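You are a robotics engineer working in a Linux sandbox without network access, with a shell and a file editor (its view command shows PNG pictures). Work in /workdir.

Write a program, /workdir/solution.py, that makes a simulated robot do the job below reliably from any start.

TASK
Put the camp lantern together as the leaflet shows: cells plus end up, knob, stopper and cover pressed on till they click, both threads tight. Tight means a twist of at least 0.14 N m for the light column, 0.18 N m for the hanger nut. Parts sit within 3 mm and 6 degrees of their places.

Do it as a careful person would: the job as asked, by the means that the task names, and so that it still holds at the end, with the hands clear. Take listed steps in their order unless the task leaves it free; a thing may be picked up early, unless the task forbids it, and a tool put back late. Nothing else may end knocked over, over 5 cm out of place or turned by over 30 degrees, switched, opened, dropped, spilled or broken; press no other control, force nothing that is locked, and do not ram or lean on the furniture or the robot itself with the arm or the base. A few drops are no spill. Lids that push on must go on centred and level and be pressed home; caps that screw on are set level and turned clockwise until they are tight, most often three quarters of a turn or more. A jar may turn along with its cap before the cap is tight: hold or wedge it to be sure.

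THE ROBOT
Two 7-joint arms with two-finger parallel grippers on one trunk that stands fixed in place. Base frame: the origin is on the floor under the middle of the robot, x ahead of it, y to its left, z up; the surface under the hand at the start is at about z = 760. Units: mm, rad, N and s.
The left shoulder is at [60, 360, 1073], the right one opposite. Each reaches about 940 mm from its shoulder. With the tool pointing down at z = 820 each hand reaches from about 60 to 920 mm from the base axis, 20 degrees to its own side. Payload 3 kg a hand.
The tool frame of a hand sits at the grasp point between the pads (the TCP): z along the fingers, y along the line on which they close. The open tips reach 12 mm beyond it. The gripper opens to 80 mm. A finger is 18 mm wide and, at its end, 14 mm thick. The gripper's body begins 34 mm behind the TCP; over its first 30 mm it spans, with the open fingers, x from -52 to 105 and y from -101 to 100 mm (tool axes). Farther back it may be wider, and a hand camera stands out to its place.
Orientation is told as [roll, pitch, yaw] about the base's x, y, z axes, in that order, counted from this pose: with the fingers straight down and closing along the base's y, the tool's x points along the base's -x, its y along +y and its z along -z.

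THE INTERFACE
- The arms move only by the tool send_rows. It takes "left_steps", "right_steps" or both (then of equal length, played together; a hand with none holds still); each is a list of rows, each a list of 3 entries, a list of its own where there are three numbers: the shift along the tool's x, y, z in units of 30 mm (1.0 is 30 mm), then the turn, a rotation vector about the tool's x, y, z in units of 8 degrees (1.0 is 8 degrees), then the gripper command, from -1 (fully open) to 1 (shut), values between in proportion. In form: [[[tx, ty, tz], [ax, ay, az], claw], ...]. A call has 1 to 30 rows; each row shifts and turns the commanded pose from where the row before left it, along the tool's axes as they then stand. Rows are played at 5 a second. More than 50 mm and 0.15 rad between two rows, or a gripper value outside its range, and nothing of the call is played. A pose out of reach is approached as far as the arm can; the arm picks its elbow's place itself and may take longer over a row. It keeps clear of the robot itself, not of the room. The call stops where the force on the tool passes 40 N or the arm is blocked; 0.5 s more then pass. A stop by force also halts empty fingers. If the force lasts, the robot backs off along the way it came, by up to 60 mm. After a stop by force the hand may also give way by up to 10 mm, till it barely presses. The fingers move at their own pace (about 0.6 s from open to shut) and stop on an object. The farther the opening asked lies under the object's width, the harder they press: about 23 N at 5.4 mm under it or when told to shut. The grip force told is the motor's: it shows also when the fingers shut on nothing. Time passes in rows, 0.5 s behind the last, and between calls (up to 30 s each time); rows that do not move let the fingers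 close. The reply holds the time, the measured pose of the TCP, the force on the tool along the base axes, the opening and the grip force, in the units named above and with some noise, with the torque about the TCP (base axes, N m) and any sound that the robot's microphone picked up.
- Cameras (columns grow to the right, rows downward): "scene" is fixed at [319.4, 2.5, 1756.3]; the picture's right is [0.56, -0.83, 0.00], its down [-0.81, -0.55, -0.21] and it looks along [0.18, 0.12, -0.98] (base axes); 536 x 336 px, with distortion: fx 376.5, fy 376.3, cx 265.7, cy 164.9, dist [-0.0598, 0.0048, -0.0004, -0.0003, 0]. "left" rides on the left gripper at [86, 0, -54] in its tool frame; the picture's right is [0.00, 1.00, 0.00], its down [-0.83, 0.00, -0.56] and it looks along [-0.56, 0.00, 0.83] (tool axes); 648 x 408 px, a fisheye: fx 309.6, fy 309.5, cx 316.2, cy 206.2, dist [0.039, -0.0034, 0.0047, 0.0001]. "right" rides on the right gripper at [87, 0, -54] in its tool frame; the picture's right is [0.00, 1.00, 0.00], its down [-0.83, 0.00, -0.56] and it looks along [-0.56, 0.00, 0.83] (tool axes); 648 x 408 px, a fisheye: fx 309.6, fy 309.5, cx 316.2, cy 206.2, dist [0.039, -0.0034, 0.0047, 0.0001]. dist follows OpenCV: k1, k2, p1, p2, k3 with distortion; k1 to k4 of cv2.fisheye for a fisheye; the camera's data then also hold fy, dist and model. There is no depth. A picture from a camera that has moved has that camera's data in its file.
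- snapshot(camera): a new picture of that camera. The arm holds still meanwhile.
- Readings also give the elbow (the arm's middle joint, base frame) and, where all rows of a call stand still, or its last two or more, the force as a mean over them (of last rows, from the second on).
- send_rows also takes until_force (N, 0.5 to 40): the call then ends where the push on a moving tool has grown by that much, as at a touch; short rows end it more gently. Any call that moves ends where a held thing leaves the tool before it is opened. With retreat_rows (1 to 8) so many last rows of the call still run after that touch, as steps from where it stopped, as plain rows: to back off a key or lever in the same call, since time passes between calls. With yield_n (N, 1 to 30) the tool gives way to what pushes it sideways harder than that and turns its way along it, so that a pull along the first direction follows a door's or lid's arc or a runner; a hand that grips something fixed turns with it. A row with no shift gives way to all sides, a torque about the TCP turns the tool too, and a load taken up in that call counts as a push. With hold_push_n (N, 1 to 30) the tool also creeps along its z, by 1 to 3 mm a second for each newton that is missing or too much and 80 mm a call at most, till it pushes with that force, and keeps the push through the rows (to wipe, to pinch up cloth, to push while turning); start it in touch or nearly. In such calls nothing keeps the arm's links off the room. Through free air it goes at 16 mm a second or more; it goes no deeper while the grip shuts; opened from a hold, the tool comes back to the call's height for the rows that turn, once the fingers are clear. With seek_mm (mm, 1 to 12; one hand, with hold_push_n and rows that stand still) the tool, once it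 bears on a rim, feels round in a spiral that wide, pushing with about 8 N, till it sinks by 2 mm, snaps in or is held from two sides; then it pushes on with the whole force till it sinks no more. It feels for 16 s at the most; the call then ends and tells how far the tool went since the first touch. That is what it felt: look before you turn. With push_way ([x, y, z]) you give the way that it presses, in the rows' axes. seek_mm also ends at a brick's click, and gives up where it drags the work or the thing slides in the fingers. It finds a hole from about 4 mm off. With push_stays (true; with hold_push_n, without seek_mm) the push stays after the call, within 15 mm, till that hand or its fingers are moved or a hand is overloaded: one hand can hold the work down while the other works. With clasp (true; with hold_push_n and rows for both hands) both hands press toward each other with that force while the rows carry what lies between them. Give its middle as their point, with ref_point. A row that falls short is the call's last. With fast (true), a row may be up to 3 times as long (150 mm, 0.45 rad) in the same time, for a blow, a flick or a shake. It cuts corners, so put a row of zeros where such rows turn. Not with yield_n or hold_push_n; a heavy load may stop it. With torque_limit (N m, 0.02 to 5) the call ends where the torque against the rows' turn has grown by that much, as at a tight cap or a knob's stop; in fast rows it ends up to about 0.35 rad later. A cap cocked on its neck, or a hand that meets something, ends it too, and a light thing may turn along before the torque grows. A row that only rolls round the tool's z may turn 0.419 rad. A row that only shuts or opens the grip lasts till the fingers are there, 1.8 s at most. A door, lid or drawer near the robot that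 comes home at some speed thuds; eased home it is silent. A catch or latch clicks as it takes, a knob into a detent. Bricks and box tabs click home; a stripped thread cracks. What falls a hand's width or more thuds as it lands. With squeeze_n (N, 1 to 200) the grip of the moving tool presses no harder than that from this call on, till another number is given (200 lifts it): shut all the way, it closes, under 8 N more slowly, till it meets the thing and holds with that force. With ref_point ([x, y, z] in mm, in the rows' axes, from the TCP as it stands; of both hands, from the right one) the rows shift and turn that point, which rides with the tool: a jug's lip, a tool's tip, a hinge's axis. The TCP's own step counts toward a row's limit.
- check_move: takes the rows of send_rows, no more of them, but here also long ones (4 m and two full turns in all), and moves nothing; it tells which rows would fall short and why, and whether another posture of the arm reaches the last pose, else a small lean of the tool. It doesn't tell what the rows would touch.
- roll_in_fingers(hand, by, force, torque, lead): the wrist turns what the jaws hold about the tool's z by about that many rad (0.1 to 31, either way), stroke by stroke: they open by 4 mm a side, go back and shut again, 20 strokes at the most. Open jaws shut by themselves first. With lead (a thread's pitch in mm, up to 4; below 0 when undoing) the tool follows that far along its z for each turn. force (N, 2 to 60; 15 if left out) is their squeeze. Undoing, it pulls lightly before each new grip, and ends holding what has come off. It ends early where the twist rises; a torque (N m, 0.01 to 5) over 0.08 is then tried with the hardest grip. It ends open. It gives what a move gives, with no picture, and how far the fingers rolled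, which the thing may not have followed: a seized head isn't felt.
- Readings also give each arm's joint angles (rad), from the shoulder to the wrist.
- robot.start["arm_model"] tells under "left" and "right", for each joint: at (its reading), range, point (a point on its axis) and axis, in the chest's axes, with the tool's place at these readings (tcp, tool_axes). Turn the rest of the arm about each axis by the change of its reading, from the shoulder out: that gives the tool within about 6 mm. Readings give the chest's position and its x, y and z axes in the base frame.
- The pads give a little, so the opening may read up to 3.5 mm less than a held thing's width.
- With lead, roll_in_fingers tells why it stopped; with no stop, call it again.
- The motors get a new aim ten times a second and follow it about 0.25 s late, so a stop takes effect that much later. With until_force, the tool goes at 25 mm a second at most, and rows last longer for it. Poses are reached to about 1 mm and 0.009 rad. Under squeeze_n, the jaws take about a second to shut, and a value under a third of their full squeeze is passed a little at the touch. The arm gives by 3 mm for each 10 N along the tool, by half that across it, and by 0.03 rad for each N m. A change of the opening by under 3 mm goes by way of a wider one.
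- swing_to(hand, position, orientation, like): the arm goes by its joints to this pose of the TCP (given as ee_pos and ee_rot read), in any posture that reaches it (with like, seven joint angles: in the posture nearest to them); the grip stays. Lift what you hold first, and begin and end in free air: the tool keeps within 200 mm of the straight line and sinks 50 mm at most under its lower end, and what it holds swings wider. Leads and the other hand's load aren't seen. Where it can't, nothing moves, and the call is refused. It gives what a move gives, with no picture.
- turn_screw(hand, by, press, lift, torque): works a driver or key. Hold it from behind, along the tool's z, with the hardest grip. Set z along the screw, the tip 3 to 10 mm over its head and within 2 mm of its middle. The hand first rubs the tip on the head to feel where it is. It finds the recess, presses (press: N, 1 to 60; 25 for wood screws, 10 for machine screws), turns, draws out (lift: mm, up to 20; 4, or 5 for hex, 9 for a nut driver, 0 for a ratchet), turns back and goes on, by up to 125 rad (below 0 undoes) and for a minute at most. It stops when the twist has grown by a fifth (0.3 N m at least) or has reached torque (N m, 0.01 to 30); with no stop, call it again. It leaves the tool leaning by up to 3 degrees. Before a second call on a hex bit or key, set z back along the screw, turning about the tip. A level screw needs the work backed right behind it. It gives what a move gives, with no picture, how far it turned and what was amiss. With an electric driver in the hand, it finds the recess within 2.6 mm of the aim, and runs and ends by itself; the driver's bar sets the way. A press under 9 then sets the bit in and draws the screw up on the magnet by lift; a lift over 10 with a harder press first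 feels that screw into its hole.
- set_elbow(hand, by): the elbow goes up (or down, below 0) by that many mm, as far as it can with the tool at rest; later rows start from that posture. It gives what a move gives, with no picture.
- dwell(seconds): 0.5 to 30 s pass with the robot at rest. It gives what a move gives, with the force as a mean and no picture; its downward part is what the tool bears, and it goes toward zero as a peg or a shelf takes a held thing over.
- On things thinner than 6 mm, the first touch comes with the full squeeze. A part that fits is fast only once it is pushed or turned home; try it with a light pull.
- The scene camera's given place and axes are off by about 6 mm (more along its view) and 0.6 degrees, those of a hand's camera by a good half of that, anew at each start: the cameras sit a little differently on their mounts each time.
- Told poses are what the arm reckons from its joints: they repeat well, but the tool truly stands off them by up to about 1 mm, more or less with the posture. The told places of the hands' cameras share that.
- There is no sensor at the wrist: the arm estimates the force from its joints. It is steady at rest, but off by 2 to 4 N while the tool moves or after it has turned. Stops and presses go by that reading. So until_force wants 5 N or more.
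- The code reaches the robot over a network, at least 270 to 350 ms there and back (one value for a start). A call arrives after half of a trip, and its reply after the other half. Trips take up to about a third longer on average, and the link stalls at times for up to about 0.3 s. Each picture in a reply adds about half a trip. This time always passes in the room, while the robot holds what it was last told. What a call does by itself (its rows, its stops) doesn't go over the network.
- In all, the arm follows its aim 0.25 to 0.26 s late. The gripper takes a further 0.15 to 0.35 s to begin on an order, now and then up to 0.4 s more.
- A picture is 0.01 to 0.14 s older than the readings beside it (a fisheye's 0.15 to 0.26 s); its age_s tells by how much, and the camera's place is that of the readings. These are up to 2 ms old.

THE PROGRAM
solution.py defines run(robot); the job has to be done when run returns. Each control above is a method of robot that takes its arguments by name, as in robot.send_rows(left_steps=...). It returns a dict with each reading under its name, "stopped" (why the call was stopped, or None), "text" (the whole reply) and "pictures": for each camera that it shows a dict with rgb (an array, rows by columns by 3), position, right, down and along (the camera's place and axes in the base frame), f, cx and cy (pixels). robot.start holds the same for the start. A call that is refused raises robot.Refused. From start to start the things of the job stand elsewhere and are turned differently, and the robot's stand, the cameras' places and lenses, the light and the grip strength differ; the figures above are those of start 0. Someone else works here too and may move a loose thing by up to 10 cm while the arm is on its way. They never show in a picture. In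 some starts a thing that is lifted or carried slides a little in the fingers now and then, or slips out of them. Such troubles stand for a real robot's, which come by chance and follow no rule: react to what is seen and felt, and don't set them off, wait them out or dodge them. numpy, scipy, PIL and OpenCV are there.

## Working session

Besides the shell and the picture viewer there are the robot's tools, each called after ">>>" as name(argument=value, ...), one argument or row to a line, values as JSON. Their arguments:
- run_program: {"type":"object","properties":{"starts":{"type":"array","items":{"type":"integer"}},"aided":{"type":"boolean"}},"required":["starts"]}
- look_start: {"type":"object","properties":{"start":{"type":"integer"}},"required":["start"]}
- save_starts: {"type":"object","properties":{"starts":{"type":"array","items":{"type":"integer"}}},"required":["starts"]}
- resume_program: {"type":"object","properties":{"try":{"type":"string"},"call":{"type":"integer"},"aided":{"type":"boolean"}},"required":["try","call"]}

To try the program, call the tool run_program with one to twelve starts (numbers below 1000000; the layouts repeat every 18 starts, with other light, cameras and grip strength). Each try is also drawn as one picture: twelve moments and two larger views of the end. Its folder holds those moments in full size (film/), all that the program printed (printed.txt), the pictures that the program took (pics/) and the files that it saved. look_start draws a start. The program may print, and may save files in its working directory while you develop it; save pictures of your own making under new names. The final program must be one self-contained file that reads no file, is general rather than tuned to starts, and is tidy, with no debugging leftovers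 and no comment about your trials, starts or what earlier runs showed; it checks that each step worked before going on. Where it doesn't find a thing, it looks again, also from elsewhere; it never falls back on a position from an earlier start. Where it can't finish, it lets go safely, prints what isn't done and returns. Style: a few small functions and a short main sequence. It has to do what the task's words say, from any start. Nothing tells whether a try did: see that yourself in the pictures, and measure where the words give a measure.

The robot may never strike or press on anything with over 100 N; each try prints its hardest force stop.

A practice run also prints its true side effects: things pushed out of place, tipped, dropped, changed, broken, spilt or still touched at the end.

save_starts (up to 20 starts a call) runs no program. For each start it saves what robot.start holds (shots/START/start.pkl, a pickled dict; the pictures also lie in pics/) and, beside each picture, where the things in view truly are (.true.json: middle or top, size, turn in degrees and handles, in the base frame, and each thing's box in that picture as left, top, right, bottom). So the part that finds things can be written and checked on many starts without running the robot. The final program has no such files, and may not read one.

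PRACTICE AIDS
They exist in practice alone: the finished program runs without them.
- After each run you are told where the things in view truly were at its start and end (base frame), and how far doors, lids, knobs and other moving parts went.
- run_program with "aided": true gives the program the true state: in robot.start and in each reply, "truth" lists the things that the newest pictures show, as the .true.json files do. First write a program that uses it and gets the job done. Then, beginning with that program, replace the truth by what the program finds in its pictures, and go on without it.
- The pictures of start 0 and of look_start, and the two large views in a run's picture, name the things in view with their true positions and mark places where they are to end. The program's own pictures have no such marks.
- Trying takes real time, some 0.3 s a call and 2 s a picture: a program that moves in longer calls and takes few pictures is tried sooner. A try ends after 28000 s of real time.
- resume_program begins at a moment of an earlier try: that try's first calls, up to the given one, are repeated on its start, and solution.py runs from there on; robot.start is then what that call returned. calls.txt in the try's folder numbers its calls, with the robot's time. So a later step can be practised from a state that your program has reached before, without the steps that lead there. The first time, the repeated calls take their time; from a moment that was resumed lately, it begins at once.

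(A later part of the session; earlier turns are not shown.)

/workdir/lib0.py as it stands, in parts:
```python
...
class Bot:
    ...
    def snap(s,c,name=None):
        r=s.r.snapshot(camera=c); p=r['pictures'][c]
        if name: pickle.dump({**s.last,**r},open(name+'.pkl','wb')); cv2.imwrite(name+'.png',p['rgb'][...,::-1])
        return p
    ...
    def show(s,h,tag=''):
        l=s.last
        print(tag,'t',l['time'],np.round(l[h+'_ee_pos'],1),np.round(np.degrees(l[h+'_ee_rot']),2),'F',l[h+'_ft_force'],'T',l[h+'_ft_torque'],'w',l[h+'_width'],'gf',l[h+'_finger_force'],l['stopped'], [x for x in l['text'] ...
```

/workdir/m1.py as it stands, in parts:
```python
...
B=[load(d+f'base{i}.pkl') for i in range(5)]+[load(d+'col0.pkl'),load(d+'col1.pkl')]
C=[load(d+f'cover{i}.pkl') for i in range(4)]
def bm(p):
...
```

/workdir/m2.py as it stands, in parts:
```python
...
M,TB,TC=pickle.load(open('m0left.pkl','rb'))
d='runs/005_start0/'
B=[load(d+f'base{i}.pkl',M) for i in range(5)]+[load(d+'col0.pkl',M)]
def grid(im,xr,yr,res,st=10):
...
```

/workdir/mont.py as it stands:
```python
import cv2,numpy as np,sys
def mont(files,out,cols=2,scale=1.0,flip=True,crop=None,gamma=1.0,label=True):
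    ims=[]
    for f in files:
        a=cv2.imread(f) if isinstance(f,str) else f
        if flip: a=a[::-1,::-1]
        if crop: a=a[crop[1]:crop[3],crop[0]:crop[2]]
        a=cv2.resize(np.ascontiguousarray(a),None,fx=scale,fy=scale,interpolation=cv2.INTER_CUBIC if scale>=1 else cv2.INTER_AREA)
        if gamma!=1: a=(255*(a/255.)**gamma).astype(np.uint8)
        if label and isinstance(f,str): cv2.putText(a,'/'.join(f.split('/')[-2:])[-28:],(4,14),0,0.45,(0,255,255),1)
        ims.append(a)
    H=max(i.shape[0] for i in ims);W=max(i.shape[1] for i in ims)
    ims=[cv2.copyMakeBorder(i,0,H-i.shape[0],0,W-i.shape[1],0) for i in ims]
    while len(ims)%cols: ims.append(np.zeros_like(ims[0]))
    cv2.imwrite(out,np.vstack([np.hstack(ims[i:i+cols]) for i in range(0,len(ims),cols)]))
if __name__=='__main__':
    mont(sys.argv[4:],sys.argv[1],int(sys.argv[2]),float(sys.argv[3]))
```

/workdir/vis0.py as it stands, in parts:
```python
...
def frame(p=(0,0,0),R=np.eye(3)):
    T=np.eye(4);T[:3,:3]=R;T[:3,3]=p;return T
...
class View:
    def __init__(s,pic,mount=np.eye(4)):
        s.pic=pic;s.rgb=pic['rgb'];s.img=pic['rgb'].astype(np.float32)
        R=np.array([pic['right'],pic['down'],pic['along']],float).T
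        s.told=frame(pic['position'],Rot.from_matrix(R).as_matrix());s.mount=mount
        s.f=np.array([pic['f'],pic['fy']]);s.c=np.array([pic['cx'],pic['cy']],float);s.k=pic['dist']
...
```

```bash
cd /workdir
mkdir -p src; cat > src/a_head.py <<'EOF'
"""Put the camp lantern together as its leaflet shows.

The hand cameras find each part and fit a solid model to its edges. Grasps are chosen so
that the hand clears everything around, every part is measured again in the fingers above
its place, and every step is checked by feel and by sight before the next one begins.
Lengths are in mm, angles in degrees, poses are 4 x 4 matrices in the robot's base frame.
"""
from collections import namedtuple
from functools import lru_cache
from itertools import product

import cv2
import numpy as np
from numpy.linalg import inv, norm
from scipy import ndimage
from scipy.spatial.transform import Rotation


class Trouble(Exception):
    """A step did not work out."""


# ---------------------------------------------------------------- poses

UP = np.array([0.0, 0.0, 1.0])


def shift(x=0.0, y=0.0, z=0.0):
    pose = np.eye(4)
    pose[:3, 3] = x, y, z
    return pose


def turn(x=0.0, y=0.0, z=0.0):
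    """The pose that is turned by this rotation vector."""
    pose = np.eye(4)
    pose[:3, :3] = Rotation.from_rotvec([x, y, z], degrees=True).as_matrix()
    return pose


def nudge(step):
    """The pose for a step of three shifts and three turns."""
    return shift(*step[:3]) @ turn(*step[3:])


def step_of(pose):
    return np.r_[pose[:3, 3], Rotation.from_matrix(pose[:3, :3]).as_rotvec(degrees=True)]


def apply(pose, points):
    return np.asarray(points, float) @ pose[:3, :3].T + pose[:3, 3]


def place_of(pose):
    return pose[:3, 3].copy()


def unit(vectors):
    return vectors / (norm(vectors, axis=-1, keepdims=True) + 1e-9)


def bearing(vector):
    return np.degrees(np.arctan2(vector[1], vector[0]))


def wrap(angle, period=360.0):
    return (angle + period / 2) % period - period / 2


def lean_of(pose):
    """The angle between the z axis of a pose and the vertical."""
    return np.degrees(np.arccos(np.clip(pose[2, 2], -1, 1)))


FINGERS_DOWN = turn(y=180)


EOF
cat > src/b_shapes.py <<'EOF'
# ---------------------------------------------------------------- shapes

# An upright prism: middle x, y, half sides a, b, corner radius r, from z0 to z1.
Solid = namedtuple("Solid", "x y a b r z0 z1")
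# Solids, and rims: further outlines, such as those of holes, that lie in a top face.
Shape = namedtuple("Shape", "solids rims", defaults=[()])
CORNERS = ((1, 1), (-1, 1), (-1, -1), (1, -1))


def disc(r, z0, z1=None, x=0.0, y=0.0):
    return Solid(x, y, r, r, r, z0, z0 if z1 is None else z1)


def box(a, b, z0, z1=None, x=0.0, y=0.0, r=0.2):
    return Solid(x, y, a, b, r, z0, z0 if z1 is None else z1)


WELLS = [(21.0 * i, 21.0 * j) for i, j in CORNERS]
ROD_HOLES = [(33.0 * i, 33.0 * j) for i, j in CORNERS]
PIN, SLOT = (-22.0, -63.0), (22.0, -63.0)

SHAPES = {
    "base": Shape((box(46, 46, 0, 30, r=4), box(43, 43, 30, 38, r=2), box(42, 16, 0, 22, y=-62), disc(3, 22, 32, *PIN)),
                  (*(disc(9.7, 38, 38, *at) for at in WELLS), box(6.3, 3.8, 22, 22, *SLOT))),
    "knob": Shape((disc(10, 0, 16),)),
    "stopper": Shape((box(5.75, 3.25, 0, 7), box(10, 7, 7, 21, r=1.5))),
    "cell": Shape((disc(9.1, 0, 65),), (disc(7, 65),)),
    "cover": Shape((box(46, 46, 0, 58, r=4), disc(24, 58, 72)),
                   (disc(9, 72), *(disc(5.2, 58, 58, *at) for at in ROD_HOLES))),
    "column": Shape((disc(8, 0, 8), disc(13, 8, 22), disc(10, 22, 66), disc(3.5, 66, 94))),
    "globe": Shape((disc(28.5, 0, 74),), (disc(25, 74),)),
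    "rod": Shape((disc(5, 0, 85),)),
    "roof": Shape((box(46, 46, 0, 13, r=4), disc(16, 13, 25)), (disc(4.5, 25),)),
    "nut": Shape((disc(14, 0, 15),)),
}


def hand_solids(opening):
    """Fingers, body and cameras of a hand in its tool frame."""
    half = opening / 2
    fingers = [solid for side in (-1, 1) for solid in (
        box(9.2, 7.5, -7, 12, y=side * (half + 7.5)),
        box(10, 6.5, -15, -7, y=side * (half + 14)),
        box(11, 8.5, -34, -15, y=side * (half + 18)))]
    return (*fingers, box(21, 103, -112, -34), box(12, 16, -86, -45, x=-43), box(21, 13, -88, -49, x=92),
            box(30, 6, -104, -72, x=50), box(48, 48, -260, -104))


@lru_cache(maxsize=None)
def outline(solid, gap):
    """Points about a gap apart round the cross-section of a solid, and their outward normals."""
    core = np.array(CORNERS + CORNERS[:1]) * [solid.a - solid.r, solid.b - solid.r]
    points, angles = [], []
    for k in range(4):
        count = round(solid.r * np.pi / 2 / min(gap, 0.3 * solid.r + 0.6))
        angles += [90 * (k + (i + 0.5) / count) for i in range(count)]
        points += [core[k]] * count
        count = int(np.ceil(norm(core[k + 1] - core[k]) / gap))
        angles += [90 * (k + 1)] * count
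        points += [core[k] + (core[k + 1] - core[k]) * (i + 0.5) / count for i in range(count)]
    normals = np.c_[np.cos(np.radians(angles)), np.sin(np.radians(angles)), np.zeros(len(angles))]
    return np.c_[np.array(points) + [solid.x, solid.y], normals[:, 2]] + solid.r * normals, normals


FACETS = np.r_[[[np.cos(a), np.sin(a), 0] for a in np.arange(12) * np.pi / 12], [UP]]


def screened(solids, eye, points, grow=0.0):
    """Which points lie behind one of the solids, as seen from the eye."""
    along = (points - eye) @ FACETS.T
    along[np.abs(along) < 1e-9] = 1e-9
    hidden = np.zeros(len(points), bool)
    for s in solids:
        half = np.abs(FACETS[:, :2]) @ [s.a - s.r, s.b - s.r] + s.r + grow
        half[-1] = (s.z1 - s.z0) / 2 + grow
        middle = FACETS @ ([s.x, s.y, (s.z0 + s.z1) / 2] - eye)
        near, far = (middle - half) / along, (middle + half) / along
        enter, leave = np.minimum(near, far).max(1), np.maximum(near, far).min(1)
        hidden |= (enter < leave) & (enter < 1) & (leave > 0)
    return hidden


def edges(shape, eye, gap=2.0):
    """Points on those edges of a shape that face the eye, and the way each edge runs."""
    points, ways = [], []
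    for solid in shape.solids + shape.rims:
        ring, normals = outline(solid, gap)
        for z in {solid.z0, solid.z1}:
            points.append(ring + z * UP)
            ways.append(np.cross(UP, normals))
        heights = np.arange(solid.z0 + gap / 2, solid.z1, gap)
        core = np.array(CORNERS) * [solid.a - solid.r, solid.b - solid.r] + [solid.x, solid.y]
        to_core = (core - eye[:2]) @ [1, 1j]
        for side in (-1, 1) if len(heights) and abs(to_core).min() > solid.r * 1.2 else ():
            graze = to_core * np.exp(1j * side * np.arcsin(solid.r / abs(to_core)))
            k = np.argmax(side * np.angle(graze / to_core.mean()))
            touch = side * 1j * solid.r * graze[k] / abs(graze[k])
            points.append(np.r_[core[k] + [touch.real, touch.imag], 0] + heights[:, None] * UP)
            ways.append(np.tile(UP, (len(heights), 1)))
    points, ways = np.vstack(points), np.vstack(ways)
    seen = ~screened(shape.solids, eye, points, -0.4) & (depth_in(shape.solids, points + 0.5 * unit(eye - points)) < 0.1)
    return points[seen], ways[seen]


def depth_in(solids, points):
    """How deep points lie in the solids; outside of them, minus their distance."""
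    depth = np.full(points.shape[:-1], -np.inf)
    for s in solids:
        dx, dy = np.abs(points[..., 0] - s.x) - s.a + s.r, np.abs(points[..., 1] - s.y) - s.b + s.r
        side = np.hypot(np.maximum(dx, 0), np.maximum(dy, 0)) + np.minimum(np.maximum(dx, dy), 0) - s.r
        top = np.maximum(s.z0 - points[..., 2], points[..., 2] - s.z1)
        outside = np.hypot(np.maximum(side, 0), np.maximum(top, 0)) + np.minimum(np.maximum(side, top), 0)
        depth = np.maximum(depth, -outside)
    return depth


EOF
cat > src/c_view.py <<'EOF'
# ---------------------------------------------------------------- pictures and model fitting

class View:
    """A hand camera's picture. `mount` corrects the told pose of the camera; `screens` are
    pairs of solids and their pose, the things in the hand's own way."""

    def __init__(self, picture, mount, screens):
        self.rgb = picture["rgb"].astype(np.float32)
        axes = np.transpose([picture["right"], picture["down"], picture["along"]])
        self.told = shift(*picture["position"]) @ turn(*Rotation.from_matrix(axes).as_rotvec(degrees=True))
        self.focal, self.centre = np.array([picture["f"], picture["fy"]]), np.array([picture["cx"], picture["cy"]])
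        self.lens = np.r_[picture["dist"][3::-1], 1.0]
        self.mount, self.screens = mount, screens

    @property
    def pose(self):
        return self.told @ self.mount

    def pixels(self, local):
        """Where points given in the camera's own frame show."""
        radius = np.hypot(local[..., 0], local[..., 1]) + 1e-9
        angle = np.arctan2(radius, local[..., 2])
        return local[..., :2] * (angle * np.polyval(self.lens, angle ** 2) / radius)[..., None] * self.focal + self.centre

    def project(self, points):
        return self.pixels(apply(inv(self.pose), points))

    def inside(self, pixels, border=4):
        within = (pixels > border) & (pixels < np.array(self.rgb.shape[1::-1]) - border)
        return within.all(-1) & (norm((pixels - self.centre) / self.focal, axis=-1) < 1.05)

    def shows(self, points, screens=()):
        seen = self.inside(self.project(points))
        for solids, pose in (*self.screens, *screens):
            back = inv(pose)
            seen[seen] = ~screened(solids, apply(back, place_of(self.pose)), apply(back, points[seen]), 1.0)
        return seen


def sample(image, pixels):
    """An image's values at a 2-D array of pixel positions."""
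    return cv2.remap(image, pixels.astype(np.float32), None, cv2.INTER_LINEAR, borderMode=cv2.BORDER_REPLICATE)


# Edge points of a model, their pixels, the normals there and the edge strength along these.
Marks = namedtuple("Marks", "view points pixels normals offsets strength")
Fit = namedtuple("Fit", "pose support count")


def mark_edges(view, shape, pose, reach, screens=()):
    """Read the picture across each visible edge of a shape, up to `reach` pixels to either side."""
    points, ways = edges(shape, apply(inv(pose), place_of(view.pose)))
    pixels = view.project(apply(pose, points))
    runs = view.project(apply(pose, points + 0.1 * ways)) - pixels
    seen = view.shows(apply(pose, points), screens) & (norm(runs, axis=1) > 0.02)
    points, pixels, runs = points[seen], pixels[seen], unit(runs[seen])
    normals = runs[:, ::-1] * [1, -1]
    offsets = np.arange(-np.ceil(reach) - 1, np.ceil(reach) + 1.1, 0.5)
    if not seen.any():
        return Marks(view, points, pixels, normals, offsets[1:-1], np.zeros((0, len(offsets) - 2)))
    lines = pixels[:, None] + normals[:, None] * offsets[:, None]
    colours = sum(sample(view.rgb, lines + side * runs[:, None]) for side in (-1, 0, 1)) / 3
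    slopes = ndimage.gaussian_filter1d(colours[:, 2:] - colours[:, :-2], 1.0, axis=1)
    return Marks(view, points, pixels, normals, offsets[1:-1], norm(slopes, axis=2))


def nearest_edges(marks, reach):
    """Offset and weight of the likeliest edge along each normal."""
    g = marks.strength
    peaks = (g[:, 1:-1] >= g[:, 2:]) & (g[:, 1:-1] > g[:, :-2])
    appeal = peaks * np.sqrt(g[:, 1:-1]) * np.exp(-0.5 * (marks.offsets[1:-1] / (0.7 * reach)) ** 2)
    rows, best = np.arange(len(g)), appeal.argmax(1) + 1
    before, top, after = g[rows, best - 1], g[rows, best], g[rows, best + 1]
    offset = marks.offsets[best] + np.clip(0.25 * (before - after) / np.minimum(before - 2 * top + after, -1e-6), -1, 1)
    return offset, peaks.any(1) * top ** 2 / (top ** 2 + 7.0 ** 2)


def drift(marks, pose, axes):
    """How far each mark moves along its normal for a small step of the shape in these axes."""
    steps = [axes @ nudge(0.05 * step) @ inv(axes) @ pose for step in np.eye(6)]
    moved = marks.view.project(np.array([apply(step, marks.points) for step in steps]))
    return ((moved - marks.pixels) * marks.normals).sum(-1).T / 0.05


def search(shape, pose, views, axes, steps, screens=()):
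    """Of the given small steps, take the one that lays the shape's edges best on those seen."""
    score, count = np.zeros(len(steps)), 0
    for view in views:
        scale = view.focal[0] / norm(place_of(view.pose) - place_of(axes))
        marks = mark_edges(view, shape, pose, 1.6 * scale * np.abs(steps[:, :3]).max() + 8, screens)
        gain = marks.strength / (marks.strength + 12)
        gain = ndimage.maximum_filter1d(gain, 3, axis=1) - ndimage.uniform_filter1d(gain, 25, axis=1)
        index = np.rint(2 * (drift(marks, pose, axes) @ steps.T - marks.offsets[0])).astype(int)
        score += np.take_along_axis(gain, index.clip(0, gain.shape[1] - 1), 1).sum(0)
        count += len(gain)
    return axes @ nudge(steps[score.argmax()]) @ inv(axes) @ pose, score.max() / max(count, 1)


def grid(*spans, pitch=1.0):
    """All steps within these spans of the six degrees of freedom."""
    return np.array(list(product(*(np.arange(-(s // pitch), s // pitch + 1) * pitch for s in spans))))


def refine(shape, pose, views, axes, spread, screens=(), expected=None):
    """Fit the pose to the edges nearby. `spread` tells, in `axes`, how far it may differ from the expected."""
    expected = pose if expected is None else expected
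    stiffness = np.diag(1 / np.square(spread, dtype=float))
    for reach in (4, 3, 2, 2):
        marks = [mark_edges(view, shape, pose, reach, screens) for view in views]
        slope = np.vstack([drift(m, pose, axes) for m in marks])
        offset, weight = np.hstack([nearest_edges(m, reach) for m in marks])
        away, step = step_of(inv(axes) @ pose @ inv(expected) @ axes), np.zeros(6)
        for _ in range(5):
            trust = 0.5 * weight / (1 + ((offset - slope @ step) / (0.3 * reach)) ** 2)
            step = np.linalg.solve(slope.T * trust @ slope + stiffness, slope.T * trust @ offset - stiffness @ away)
        pose = axes @ nudge(step) @ inv(axes) @ pose
    return Fit(pose, np.sum(weight * (np.abs(offset - slope @ step) < 1.2)) / max(len(weight), 1), len(weight))


def fit_mount(shape, pose, views):
    """Adjust the mount that these views of one thing share, along with the thing's pose."""
    mount, stiffness = views[0].mount, np.diag(1 / np.square([4, 4, 4, 0.5, 0.5, 0.5] + [1e3] * 6))
    for reach in (6, 4, 3, 2, 2):
        marks = [mark_edges(view, shape, pose, reach) for view in views]
        slope = np.vstack([np.c_[-drift(m, pose, m.view.pose), drift(m, pose, pose)] for m in marks])
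        offset, weight = np.hstack([nearest_edges(m, reach) for m in marks])
        away, step = np.r_[step_of(mount), np.zeros(6)], np.zeros(12)
        for _ in range(6):
            trust = 0.2 * weight / (1 + ((offset - slope @ step) / (0.3 * reach)) ** 2)
            step = np.linalg.solve(slope.T * trust @ slope + stiffness, slope.T * trust @ offset - stiffness @ away)
        mount[:] = mount @ nudge(step[:6])
        pose = pose @ nudge(step[6:])
    return Fit(pose, np.sum(weight * (np.abs(offset - slope @ step) < 1.2)) / max(len(weight), 1), len(weight))


EOF
cat > build.sh <<'EOF'
#!/bin/bash
cd /workdir; cat src/[a-z]_*.py | sed -e :a -e '/^\n*$/{$d;N;ba' -e '}' > lantern.py
EOF
chmod +x build.sh; ./build.sh
cat > dev.py <<'EOF'
import pickle,sys
from lantern import *
import lantern as L
from mont import mont
np.set_printoptions(suppress=True,precision=2,linewidth=200)
def tool_of(d,h):
    T=shift(*d[h+'_ee_pos']);T[:3,:3]=Rotation.from_euler('xyz',d[h+'_ee_rot']).as_matrix()@FINGERS_DOWN[:3,:3];return T
def load(f,mount=None):
    d=pickle.load(open(f,'rb'));h,p=list(d['pictures'].items())[0]
    v=View(p,np.eye(4) if mount is None else mount,[(hand_solids(d[h+'_width']),tool_of(d,h))]);v.d=d;v.tool=tool_of(d,h);return v
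def overlay(v,items,zoom=3,size=200,gamma=.75,centre=None):
    ms=[mark_edges(v,s,T,2) for s,T in items]
    c=np.vstack([m.pixels for m in ms]) if centre is None else np.array([centre])
    c=(c.min(0)+c.max(0))/2 if len(c) else v.centre
    o=c-size/2
    im=cv2.warpAffine(v.rgb,np.array([[zoom,0,-o[0]*zoom],[0,zoom,-o[1]*zoom]],float),(int(size*zoom),int(size*zoom)),flags=cv2.INTER_CUBIC)
    im=np.ascontiguousarray((255*(im.clip(0,255)/255)**gamma).astype(np.uint8)[...,::-1])
    for m in ms:
        if not len(m.points): continue
        off,w=nearest_edges(m,2)
        for p,a,b in zip(m.pixels,off,w):
            cv2.circle(im,tuple(np.rint((p-o)*zoom).astype(int)),1,(0,255,0) if abs(a)<.7 and b>.4 else (0,0,255),-1)
    return im
def pp(T): return f'{np.round(T[:3,3],1)} yaw {bearing(T[:2,0]):.1f} lean {lean_of(T):.1f}'
def tune(name,shape,pose,views,dims):
    """dims: list of (label, fn(shape,delta)->shape); prints best delta"""
    for lab,fn in dims:
        ds=np.arange(-3,3.01,.25);sc=[]
        for d in ds:
            s=0
            for v in views:
                m=mark_edges(v,fn(shape,d),pose,1)
                if len(m.points):
                    g=m.strength[:,len(m.offsets)//2];s+=(g/(g+25)).sum()/len(g)
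            sc.append(s)
        sc=np.array(sc);print(name,lab,'best',ds[sc.argmax()],'contrast %.3f'%((sc.max()-np.median(sc))/len(views)))
def ed(*mods):
    def fn(shape,d):
        S=[list(shape.solids),list(shape.rims)]
        for grp,i,fields in mods:
            s=S[grp][i];S[grp][i]=s._replace(**{f:getattr(s,f)+d for f in fields.split()})
        return Shape(tuple(S[0]),tuple(S[1]))
    return fn
EOF
cat > m4.py <<'EOF'
from dev import *
import time
d='runs/005_start0/'
ML,MR=np.eye(4),np.eye(4)
B=[load(d+f'base{i}.pkl',ML) for i in range(5)]
t=time.time();f=fit_mount(SHAPES['base'],shift(528,54,766)@turn(z=82),B);print(pp(f.pose),f[1:],step_of(ML),time.time()-t);TB=f.pose
M2=np.eye(4);C=[load(d+f'cover{i}.pkl',M2) for i in range(4)]
f=fit_mount(SHAPES['cover'],shift(439,353,766)@turn(z=149),C);print(pp(f.pose),f[1:],step_of(M2));TC=f.pose
R=[load(d+f'{n}.pkl',MR) for n in ('roof0','roof1','roof2','globe0','rod2')]
f=fit_mount(SHAPES['roof'],shift(446,-85,766)@turn(z=85),R);print(pp(f.pose),f[1:],step_of(MR));TR=f.pose
tune('base',SHAPES['base'],TB,B,[('ledge',ed((0,0,'z1'),(0,1,'z0'))),('body',ed((0,0,'a b'))),('bodyr',ed((0,0,'r'))),('bot',ed((0,0,'z0'),(0,2,'z0'))),('plate',ed((0,1,'a b'))),('ptop',ed((0,1,'z1'))),('ctop',ed((0,2,'z1'),(1,4,'z0 z1'))),('cw',ed((0,2,'a'))),('pin',ed((0,3,'z1')))])
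tune('cover',SHAPES['cover'],TC,C,[('w',ed((0,0,'a b'))),('r',ed((0,0,'r'))),('bot',ed((0,0,'z0'))),('top',ed((0,0,'z1'))),('boss',ed((0,1,'a b r'))),('bosstop',ed((0,1,'z1'))),('hole',ed((1,0,'a b r')))])
tune('roof',SHAPES['roof'],TR,R,[('w',ed((0,0,'a b'))),('r',ed((0,0,'r'))),('bot',ed((0,0,'z0'))),('top',ed((0,0,'z1'),(0,1,'z0'))),('boss',ed((0,1,'a b r'))),('bosstop',ed((0,1,'z1'),(1,0,'z0 z1'))),('hole',ed((1,0,'a b r')))])
ims=[overlay(B[i],[(SHAPES['base'],TB)],2.2,220) for i in (2,3)]+[overlay(C[3],[(SHAPES['cover'],TC)],2.2,220),overlay(R[2],[(SHAPES['roof'],TR)],2.2,220)]
V=[load(d+f'col{i}.pkl',ML) for i in range(3)]
for n,p,vs in [('column',(432,53,0),V),('nut',(377,80,0),V),('stopper',(387,134,-153),V),('cell',(592,271,0),[load(d+f'cell{i}.pkl',ML) for i in range(3)]),('globe',(329,-90,0),[load(d+f'globe{i}.pkl',MR) for i in range(3)]),('rod',(592,-109,0),[load(d+f'rod{i}.pkl',MR) for i in range(3)]),('knob',(310,-158,0),[load(d+f'globe{i}.pkl',MR) for i in range(3)])]:
    T=shift(p[0]+3,p[1]-4,760 if n=='knob' else 765.5)@turn(z=p[2]);t=time.time()
    T,s=search(SHAPES[n],T,vs,T,grid(8,8,0,0,0,0))
    f=refine(SHAPES[n],T,vs,T,[5,5,2,.3,.3,5]);print(n,s,pp(f.pose),f[1:],time.time()-t)
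    S=SHAPES[n]
    tune(n,S,f.pose,vs,[(f'{i}{k}',ed((0,i,k))) for i in range(len(S.solids)) for k in (('a b r' if S.solids[i].a==S.solids[i].r else 'a'),'z0','z1')]+[('rim',ed((1,0,'a b r')))]*len(S.rims))
    ims.append(overlay(vs[2],[(S,f.pose)],3.3 if n not in('nut','knob','stopper') else 6,146.7 if n not in('nut','knob','stopper') else 80.7))
mont(ims,'v/a.png',4,1)
EOF
python3 m4.py
```

```text
[528.  54. 766.] yaw 82.0 lean 0.0 (np.float64(0.0), 0) [0. 0. 0. 0. 0. 0.] 0.07993412017822266
[439. 353. 766.] yaw 149.0 lean 0.0 (np.float64(0.0), 0) [0. 0. 0. 0. 0. 0.]
[446. -85. 766.] yaw 85.0 lean 0.0 (np.float64(0.0), 0) [0. 0. 0. 0. 0. 0.]
base ledge best -3.0 contrast 0.000
base body best -3.0 contrast 0.000
base bodyr best -3.0 contrast 0.000
base bot best -3.0 contrast 0.000
base plate best -3.0 contrast 0.000
base ptop best -3.0 contrast 0.000
base ctop best -3.0 contrast 0.000
base cw best -3.0 contrast 0.000
base pin best -3.0 contrast 0.000
cover w best -3.0 contrast 0.000
cover r best -3.0 contrast 0.000
cover bot best -3.0 contrast 0.000
cover top best -3.0 contrast 0.000
cover boss best -3.0 contrast 0.000
cover bosstop best -3.0 contrast 0.000
cover hole best -3.0 contrast 0.000
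roof w best -3.0 contrast 0.000
roof r best -3.0 contrast 0.000
roof bot best -3.0 contrast 0.000
roof top best -3.0 contrast 0.000
roof boss best -3.0 contrast 0.000
roof bosstop best -3.0 contrast 0.000
roof hole best -3.0 contrast 0.000
column 0.0 [427.   41.  765.5] yaw 0.0 lean 0.0 (np.float64(0.0), 0) 0.02724432945251465
column 0a b r best -3.0 contrast 0.000
column 0z0 best -3.0 contrast 0.000
column 0z1 best -3.0 contrast 0.000
column 1a b r best -3.0 contrast 0.000
column 1z0 best -3.0 contrast 0.000
column 1z1 best -3.0 contrast 0.000
column 2a b r best -3.0 contrast 0.000
column 2z0 best -3.0 contrast 0.000
column 2z1 best -3.0 contrast 0.000
column 3a b r best -3.0 contrast 0.000
column 3z0 best -3.0 contrast 0.000
column 3z1 best -3.0 contrast 0.000
nut 0.0 [372.   68.  765.5] yaw 0.0 lean 0.0 (np.float64(0.0), 0) 0.014424800872802734
nut 0a b r best -3.0 contrast 0.000
nut 0z0 best -3.0 contrast 0.000
nut 0z1 best -3.0 contrast 0.000
stopper 0.0 [393.5 140.8 765.5] yaw -153.0 lean 0.0 (np.float64(0.0), 0) 0.01645827293395996
stopper 0a best -3.0 contrast 0.000
stopper 0z0 best -3.0 contrast 0.000
stopper 0z1 best -3.0 contrast 0.000
stopper 1a best -3.0 contrast 0.000
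stopper 1z0 best -3.0 contrast 0.000
stopper 1z1 best -3.0 contrast 0.000
cell 0.0 [587.  259.  765.5] yaw 0.0 lean 0.0 (np.float64(0.0), 0) 0.01680755615234375
cell 0a b r best -3.0 contrast 0.000
cell 0z0 best -3.0 contrast 0.000
cell 0z1 best -3.0 contrast 0.000
cell rim best -3.0 contrast 0.000
globe 0.0 [ 324.  -102.   765.5] yaw 0.0 lean 0.0 (np.float64(0.0), 0) 0.01991415023803711
globe 0a b r best -3.0 contrast 0.000
globe 0z0 best -3.0 contrast 0.000
globe 0z1 best -3.0 contrast 0.000
globe rim best -3.0 contrast 0.000
rod 0.0 [ 587.  -121.   765.5] yaw 0.0 lean 0.0 (np.float64(0.0), 0) 0.016437530517578125
rod 0a b r best -3.0 contrast 0.000
rod 0z0 best -3.0 contrast 0.000
rod 0z1 best -3.0 contrast 0.000
knob 0.0 [ 305. -170.  760.] yaw 0.0 lean 0.0 (np.float64(0.0), 0) 0.014917850494384766
knob 0a b r best -3.0 contrast 0.000
knob 0z0 best -3.0 contrast 0.000
knob 0z1 best -3.0 contrast 0.000
```

View /workdir/v/a.png

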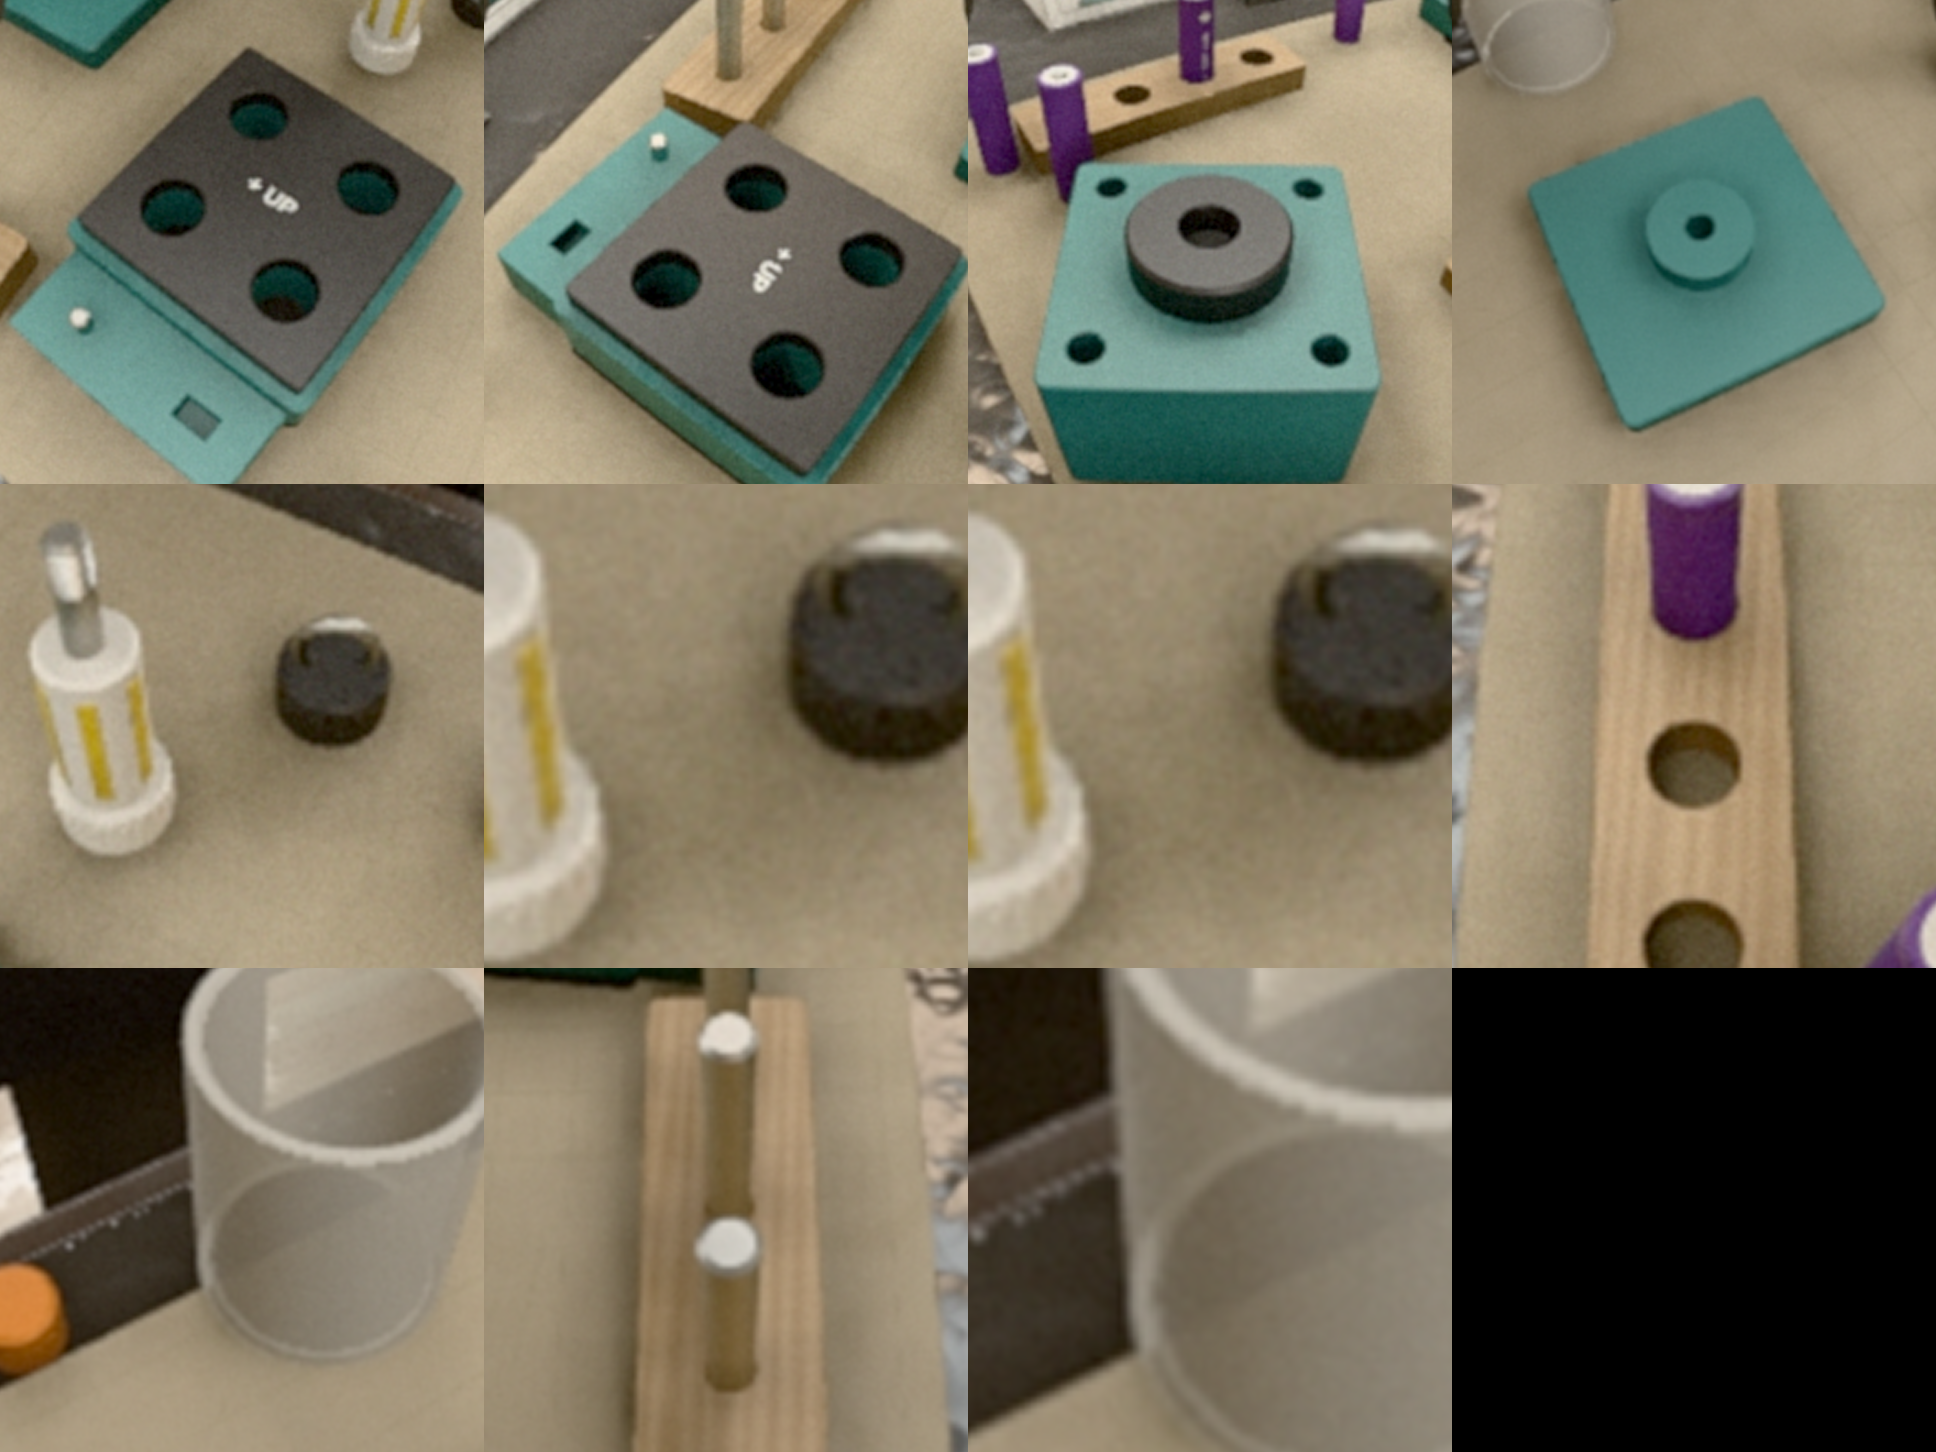

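```bash
cd /workdir; python3 - <<'EOF'
s=open('src/b_shapes.py').read()
a=s.index('def hand_solids');b=s.index('@lru_cache')
s=s[:a]+'''def gripper(opening):
    """The fingers and the body of a hand, in its tool frame."""
    half = opening / 2
    fingers = [solid for side in (-1, 1) for solid in (
        box(9.2, 7.5, -7, 12, y=side * (half + 7.5)),
        box(10, 6.5, -15, -7, y=side * (half + 14)),
        box(11, 8.5, -34, -15, y=side * (half + 18)))]
    return (*fingers, box(21, 103, -112, -34))


CAMERAS_AND_WRIST = (box(12, 16, -86, -45, x=-43), box(21, 13, -88, -49, x=92), box(30, 6, -104, -72, x=50),
                     disc(48, -260, -104))


'''+s[b:]
open('src/b_shapes.py','w').write(s)
EOF
sed -i 's/hand_solids/gripper/' dev.py; ./build.sh; python3 - <<'EOF'
s=open('/workdir/dev.py').read()
s=s.replace("sc=np.array(sc);print(name,lab,'best',ds[sc.argmax()],'contrast %.3f'%((sc.max()-np.median(sc))/len(views)))","sc=np.array(sc);out.append('%s %+.2f (%.3f)'%(lab,ds[sc.argmax()],(sc.max()-np.median(sc))/len(views)))\n    print('  ',name,'; '.join(out))").replace("    for lab,fn in dims:","    out=[]\n    for lab,fn in dims:")
open('/workdir/dev.py','w').write(s)
EOF
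sed -i "s#mont(ims,'v/a.png',4,1)#mont(ims,'v/a.png',4,.8)#" m4.py; python3 m4.py | sed 's/np.float64//'
```

```text
[528.   53.3 763.6] yaw 81.3 lean 0.6 ((0.755626563601553), 3504) [ 0.23 -0.28  0.04 -0.25 -0.13  0.33] 0.1269237995147705
[438.6 352.1 765.9] yaw 149.2 lean 0.2 ((0.8850047538079411), 1743) [ 0.62  0.6  -1.07 -0.14 -0.18 -0.2 ]
[446.4 -84.9 765.9] yaw 84.7 lean 0.4 ((0.8118908785658682), 1728) [ 1.99  0.55 -2.52 -0.05 -0.16  0.55]
   base ledge +1.50 (0.005); body +0.00 (0.046); bodyr +0.25 (0.002); bot +0.25 (0.001); plate -0.75 (0.062); ptop -1.25 (0.016); ctop +0.00 (0.006); cw +0.00 (0.016); pin -0.75 (0.001)
   cover w +0.00 (0.165); r +0.25 (0.005); bot -0.25 (0.002); top +0.00 (0.043); boss +0.25 (0.061); bosstop +0.00 (0.008); hole +0.00 (0.020)
   roof w +0.00 (0.120); r +0.50 (0.002); bot +0.75 (0.003); top -0.25 (0.017); boss +0.50 (0.055); bosstop +0.25 (0.005); hole -0.25 (0.014)
column 0.2436884976861481 [431.2  52.2 764.2] yaw -0.1 lean 0.3 ((0.8045353047885561), 599) 0.038022756576538086
   column 0a b r +1.00 (0.001); 0z0 -2.25 (0.001); 0z1 -3.00 (0.000); 1a b r +0.25 (0.079); 1z0 +0.75 (0.003); 1z1 +0.50 (0.007); 2a b r +0.00 (0.064); 2z0 -1.25 (0.007); 2z1 -0.50 (0.016); 3a b r +0.25 (0.052); 3z0 -0.25 (0.003); 3z1 -1.00 (0.003)
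nut 0.3008924711318243 [376.6  79.8 765. ] yaw 0.0 lean 0.0 ((0.8849426967971915), 218) 0.017841815948486328
   nut 0a b r +0.00 (0.279); 0z0 +0.75 (0.006); 0z1 -1.25 (0.008)
stopper 0.20333684574473987 [386.7 133.8 764.9] yaw -153.8 lean 0.0 ((0.7535624360496348), 220) 0.021579980850219727
   stopper 0a +0.00 (0.001); 0z0 +0.00 (0.001); 0z1 -3.00 (0.000); 1a -0.50 (0.059); 1z0 +1.25 (0.004); 1z1 -1.75 (0.013)
cell 0.20572691162427267 [591.1 270.3 763.8] yaw -0.0 lean 0.1 ((0.7042401026467509), 383) 0.026040077209472656
   cell 0a b r +0.00 (0.124); 0z0 +3.00 (0.009); 0z1 +0.00 (0.020); rim +0.25 (0.038)
globe 0.2455337433044068 [328.8 -89.8 766.8] yaw -0.1 lean 0.1 ((0.7977761051012314), 834) 0.035471439361572266
   globe 0a b r +0.00 (0.134); 0z0 +0.75 (0.002); 0z1 +0.25 (0.041); rim +3.00 (0.066)
rod 0.21484064474338438 [ 592.2 -109.7  765.6] yaw -0.0 lean 0.2 ((0.6522788726550062), 320) 0.020543336868286133
   rod 0a b r +0.00 (0.181); 0z0 +3.00 (0.004); 0z1 +0.25 (0.010)
knob 0.28464104084486375 [ 309.4 -158.1  759.9] yaw -0.0 lean 0.0 ((0.9236073376095227), 177) 0.02099752426147461
   knob 0a b r +0.00 (0.230); 0z0 +0.75 (0.003); 0z1 -0.25 (0.013)
```

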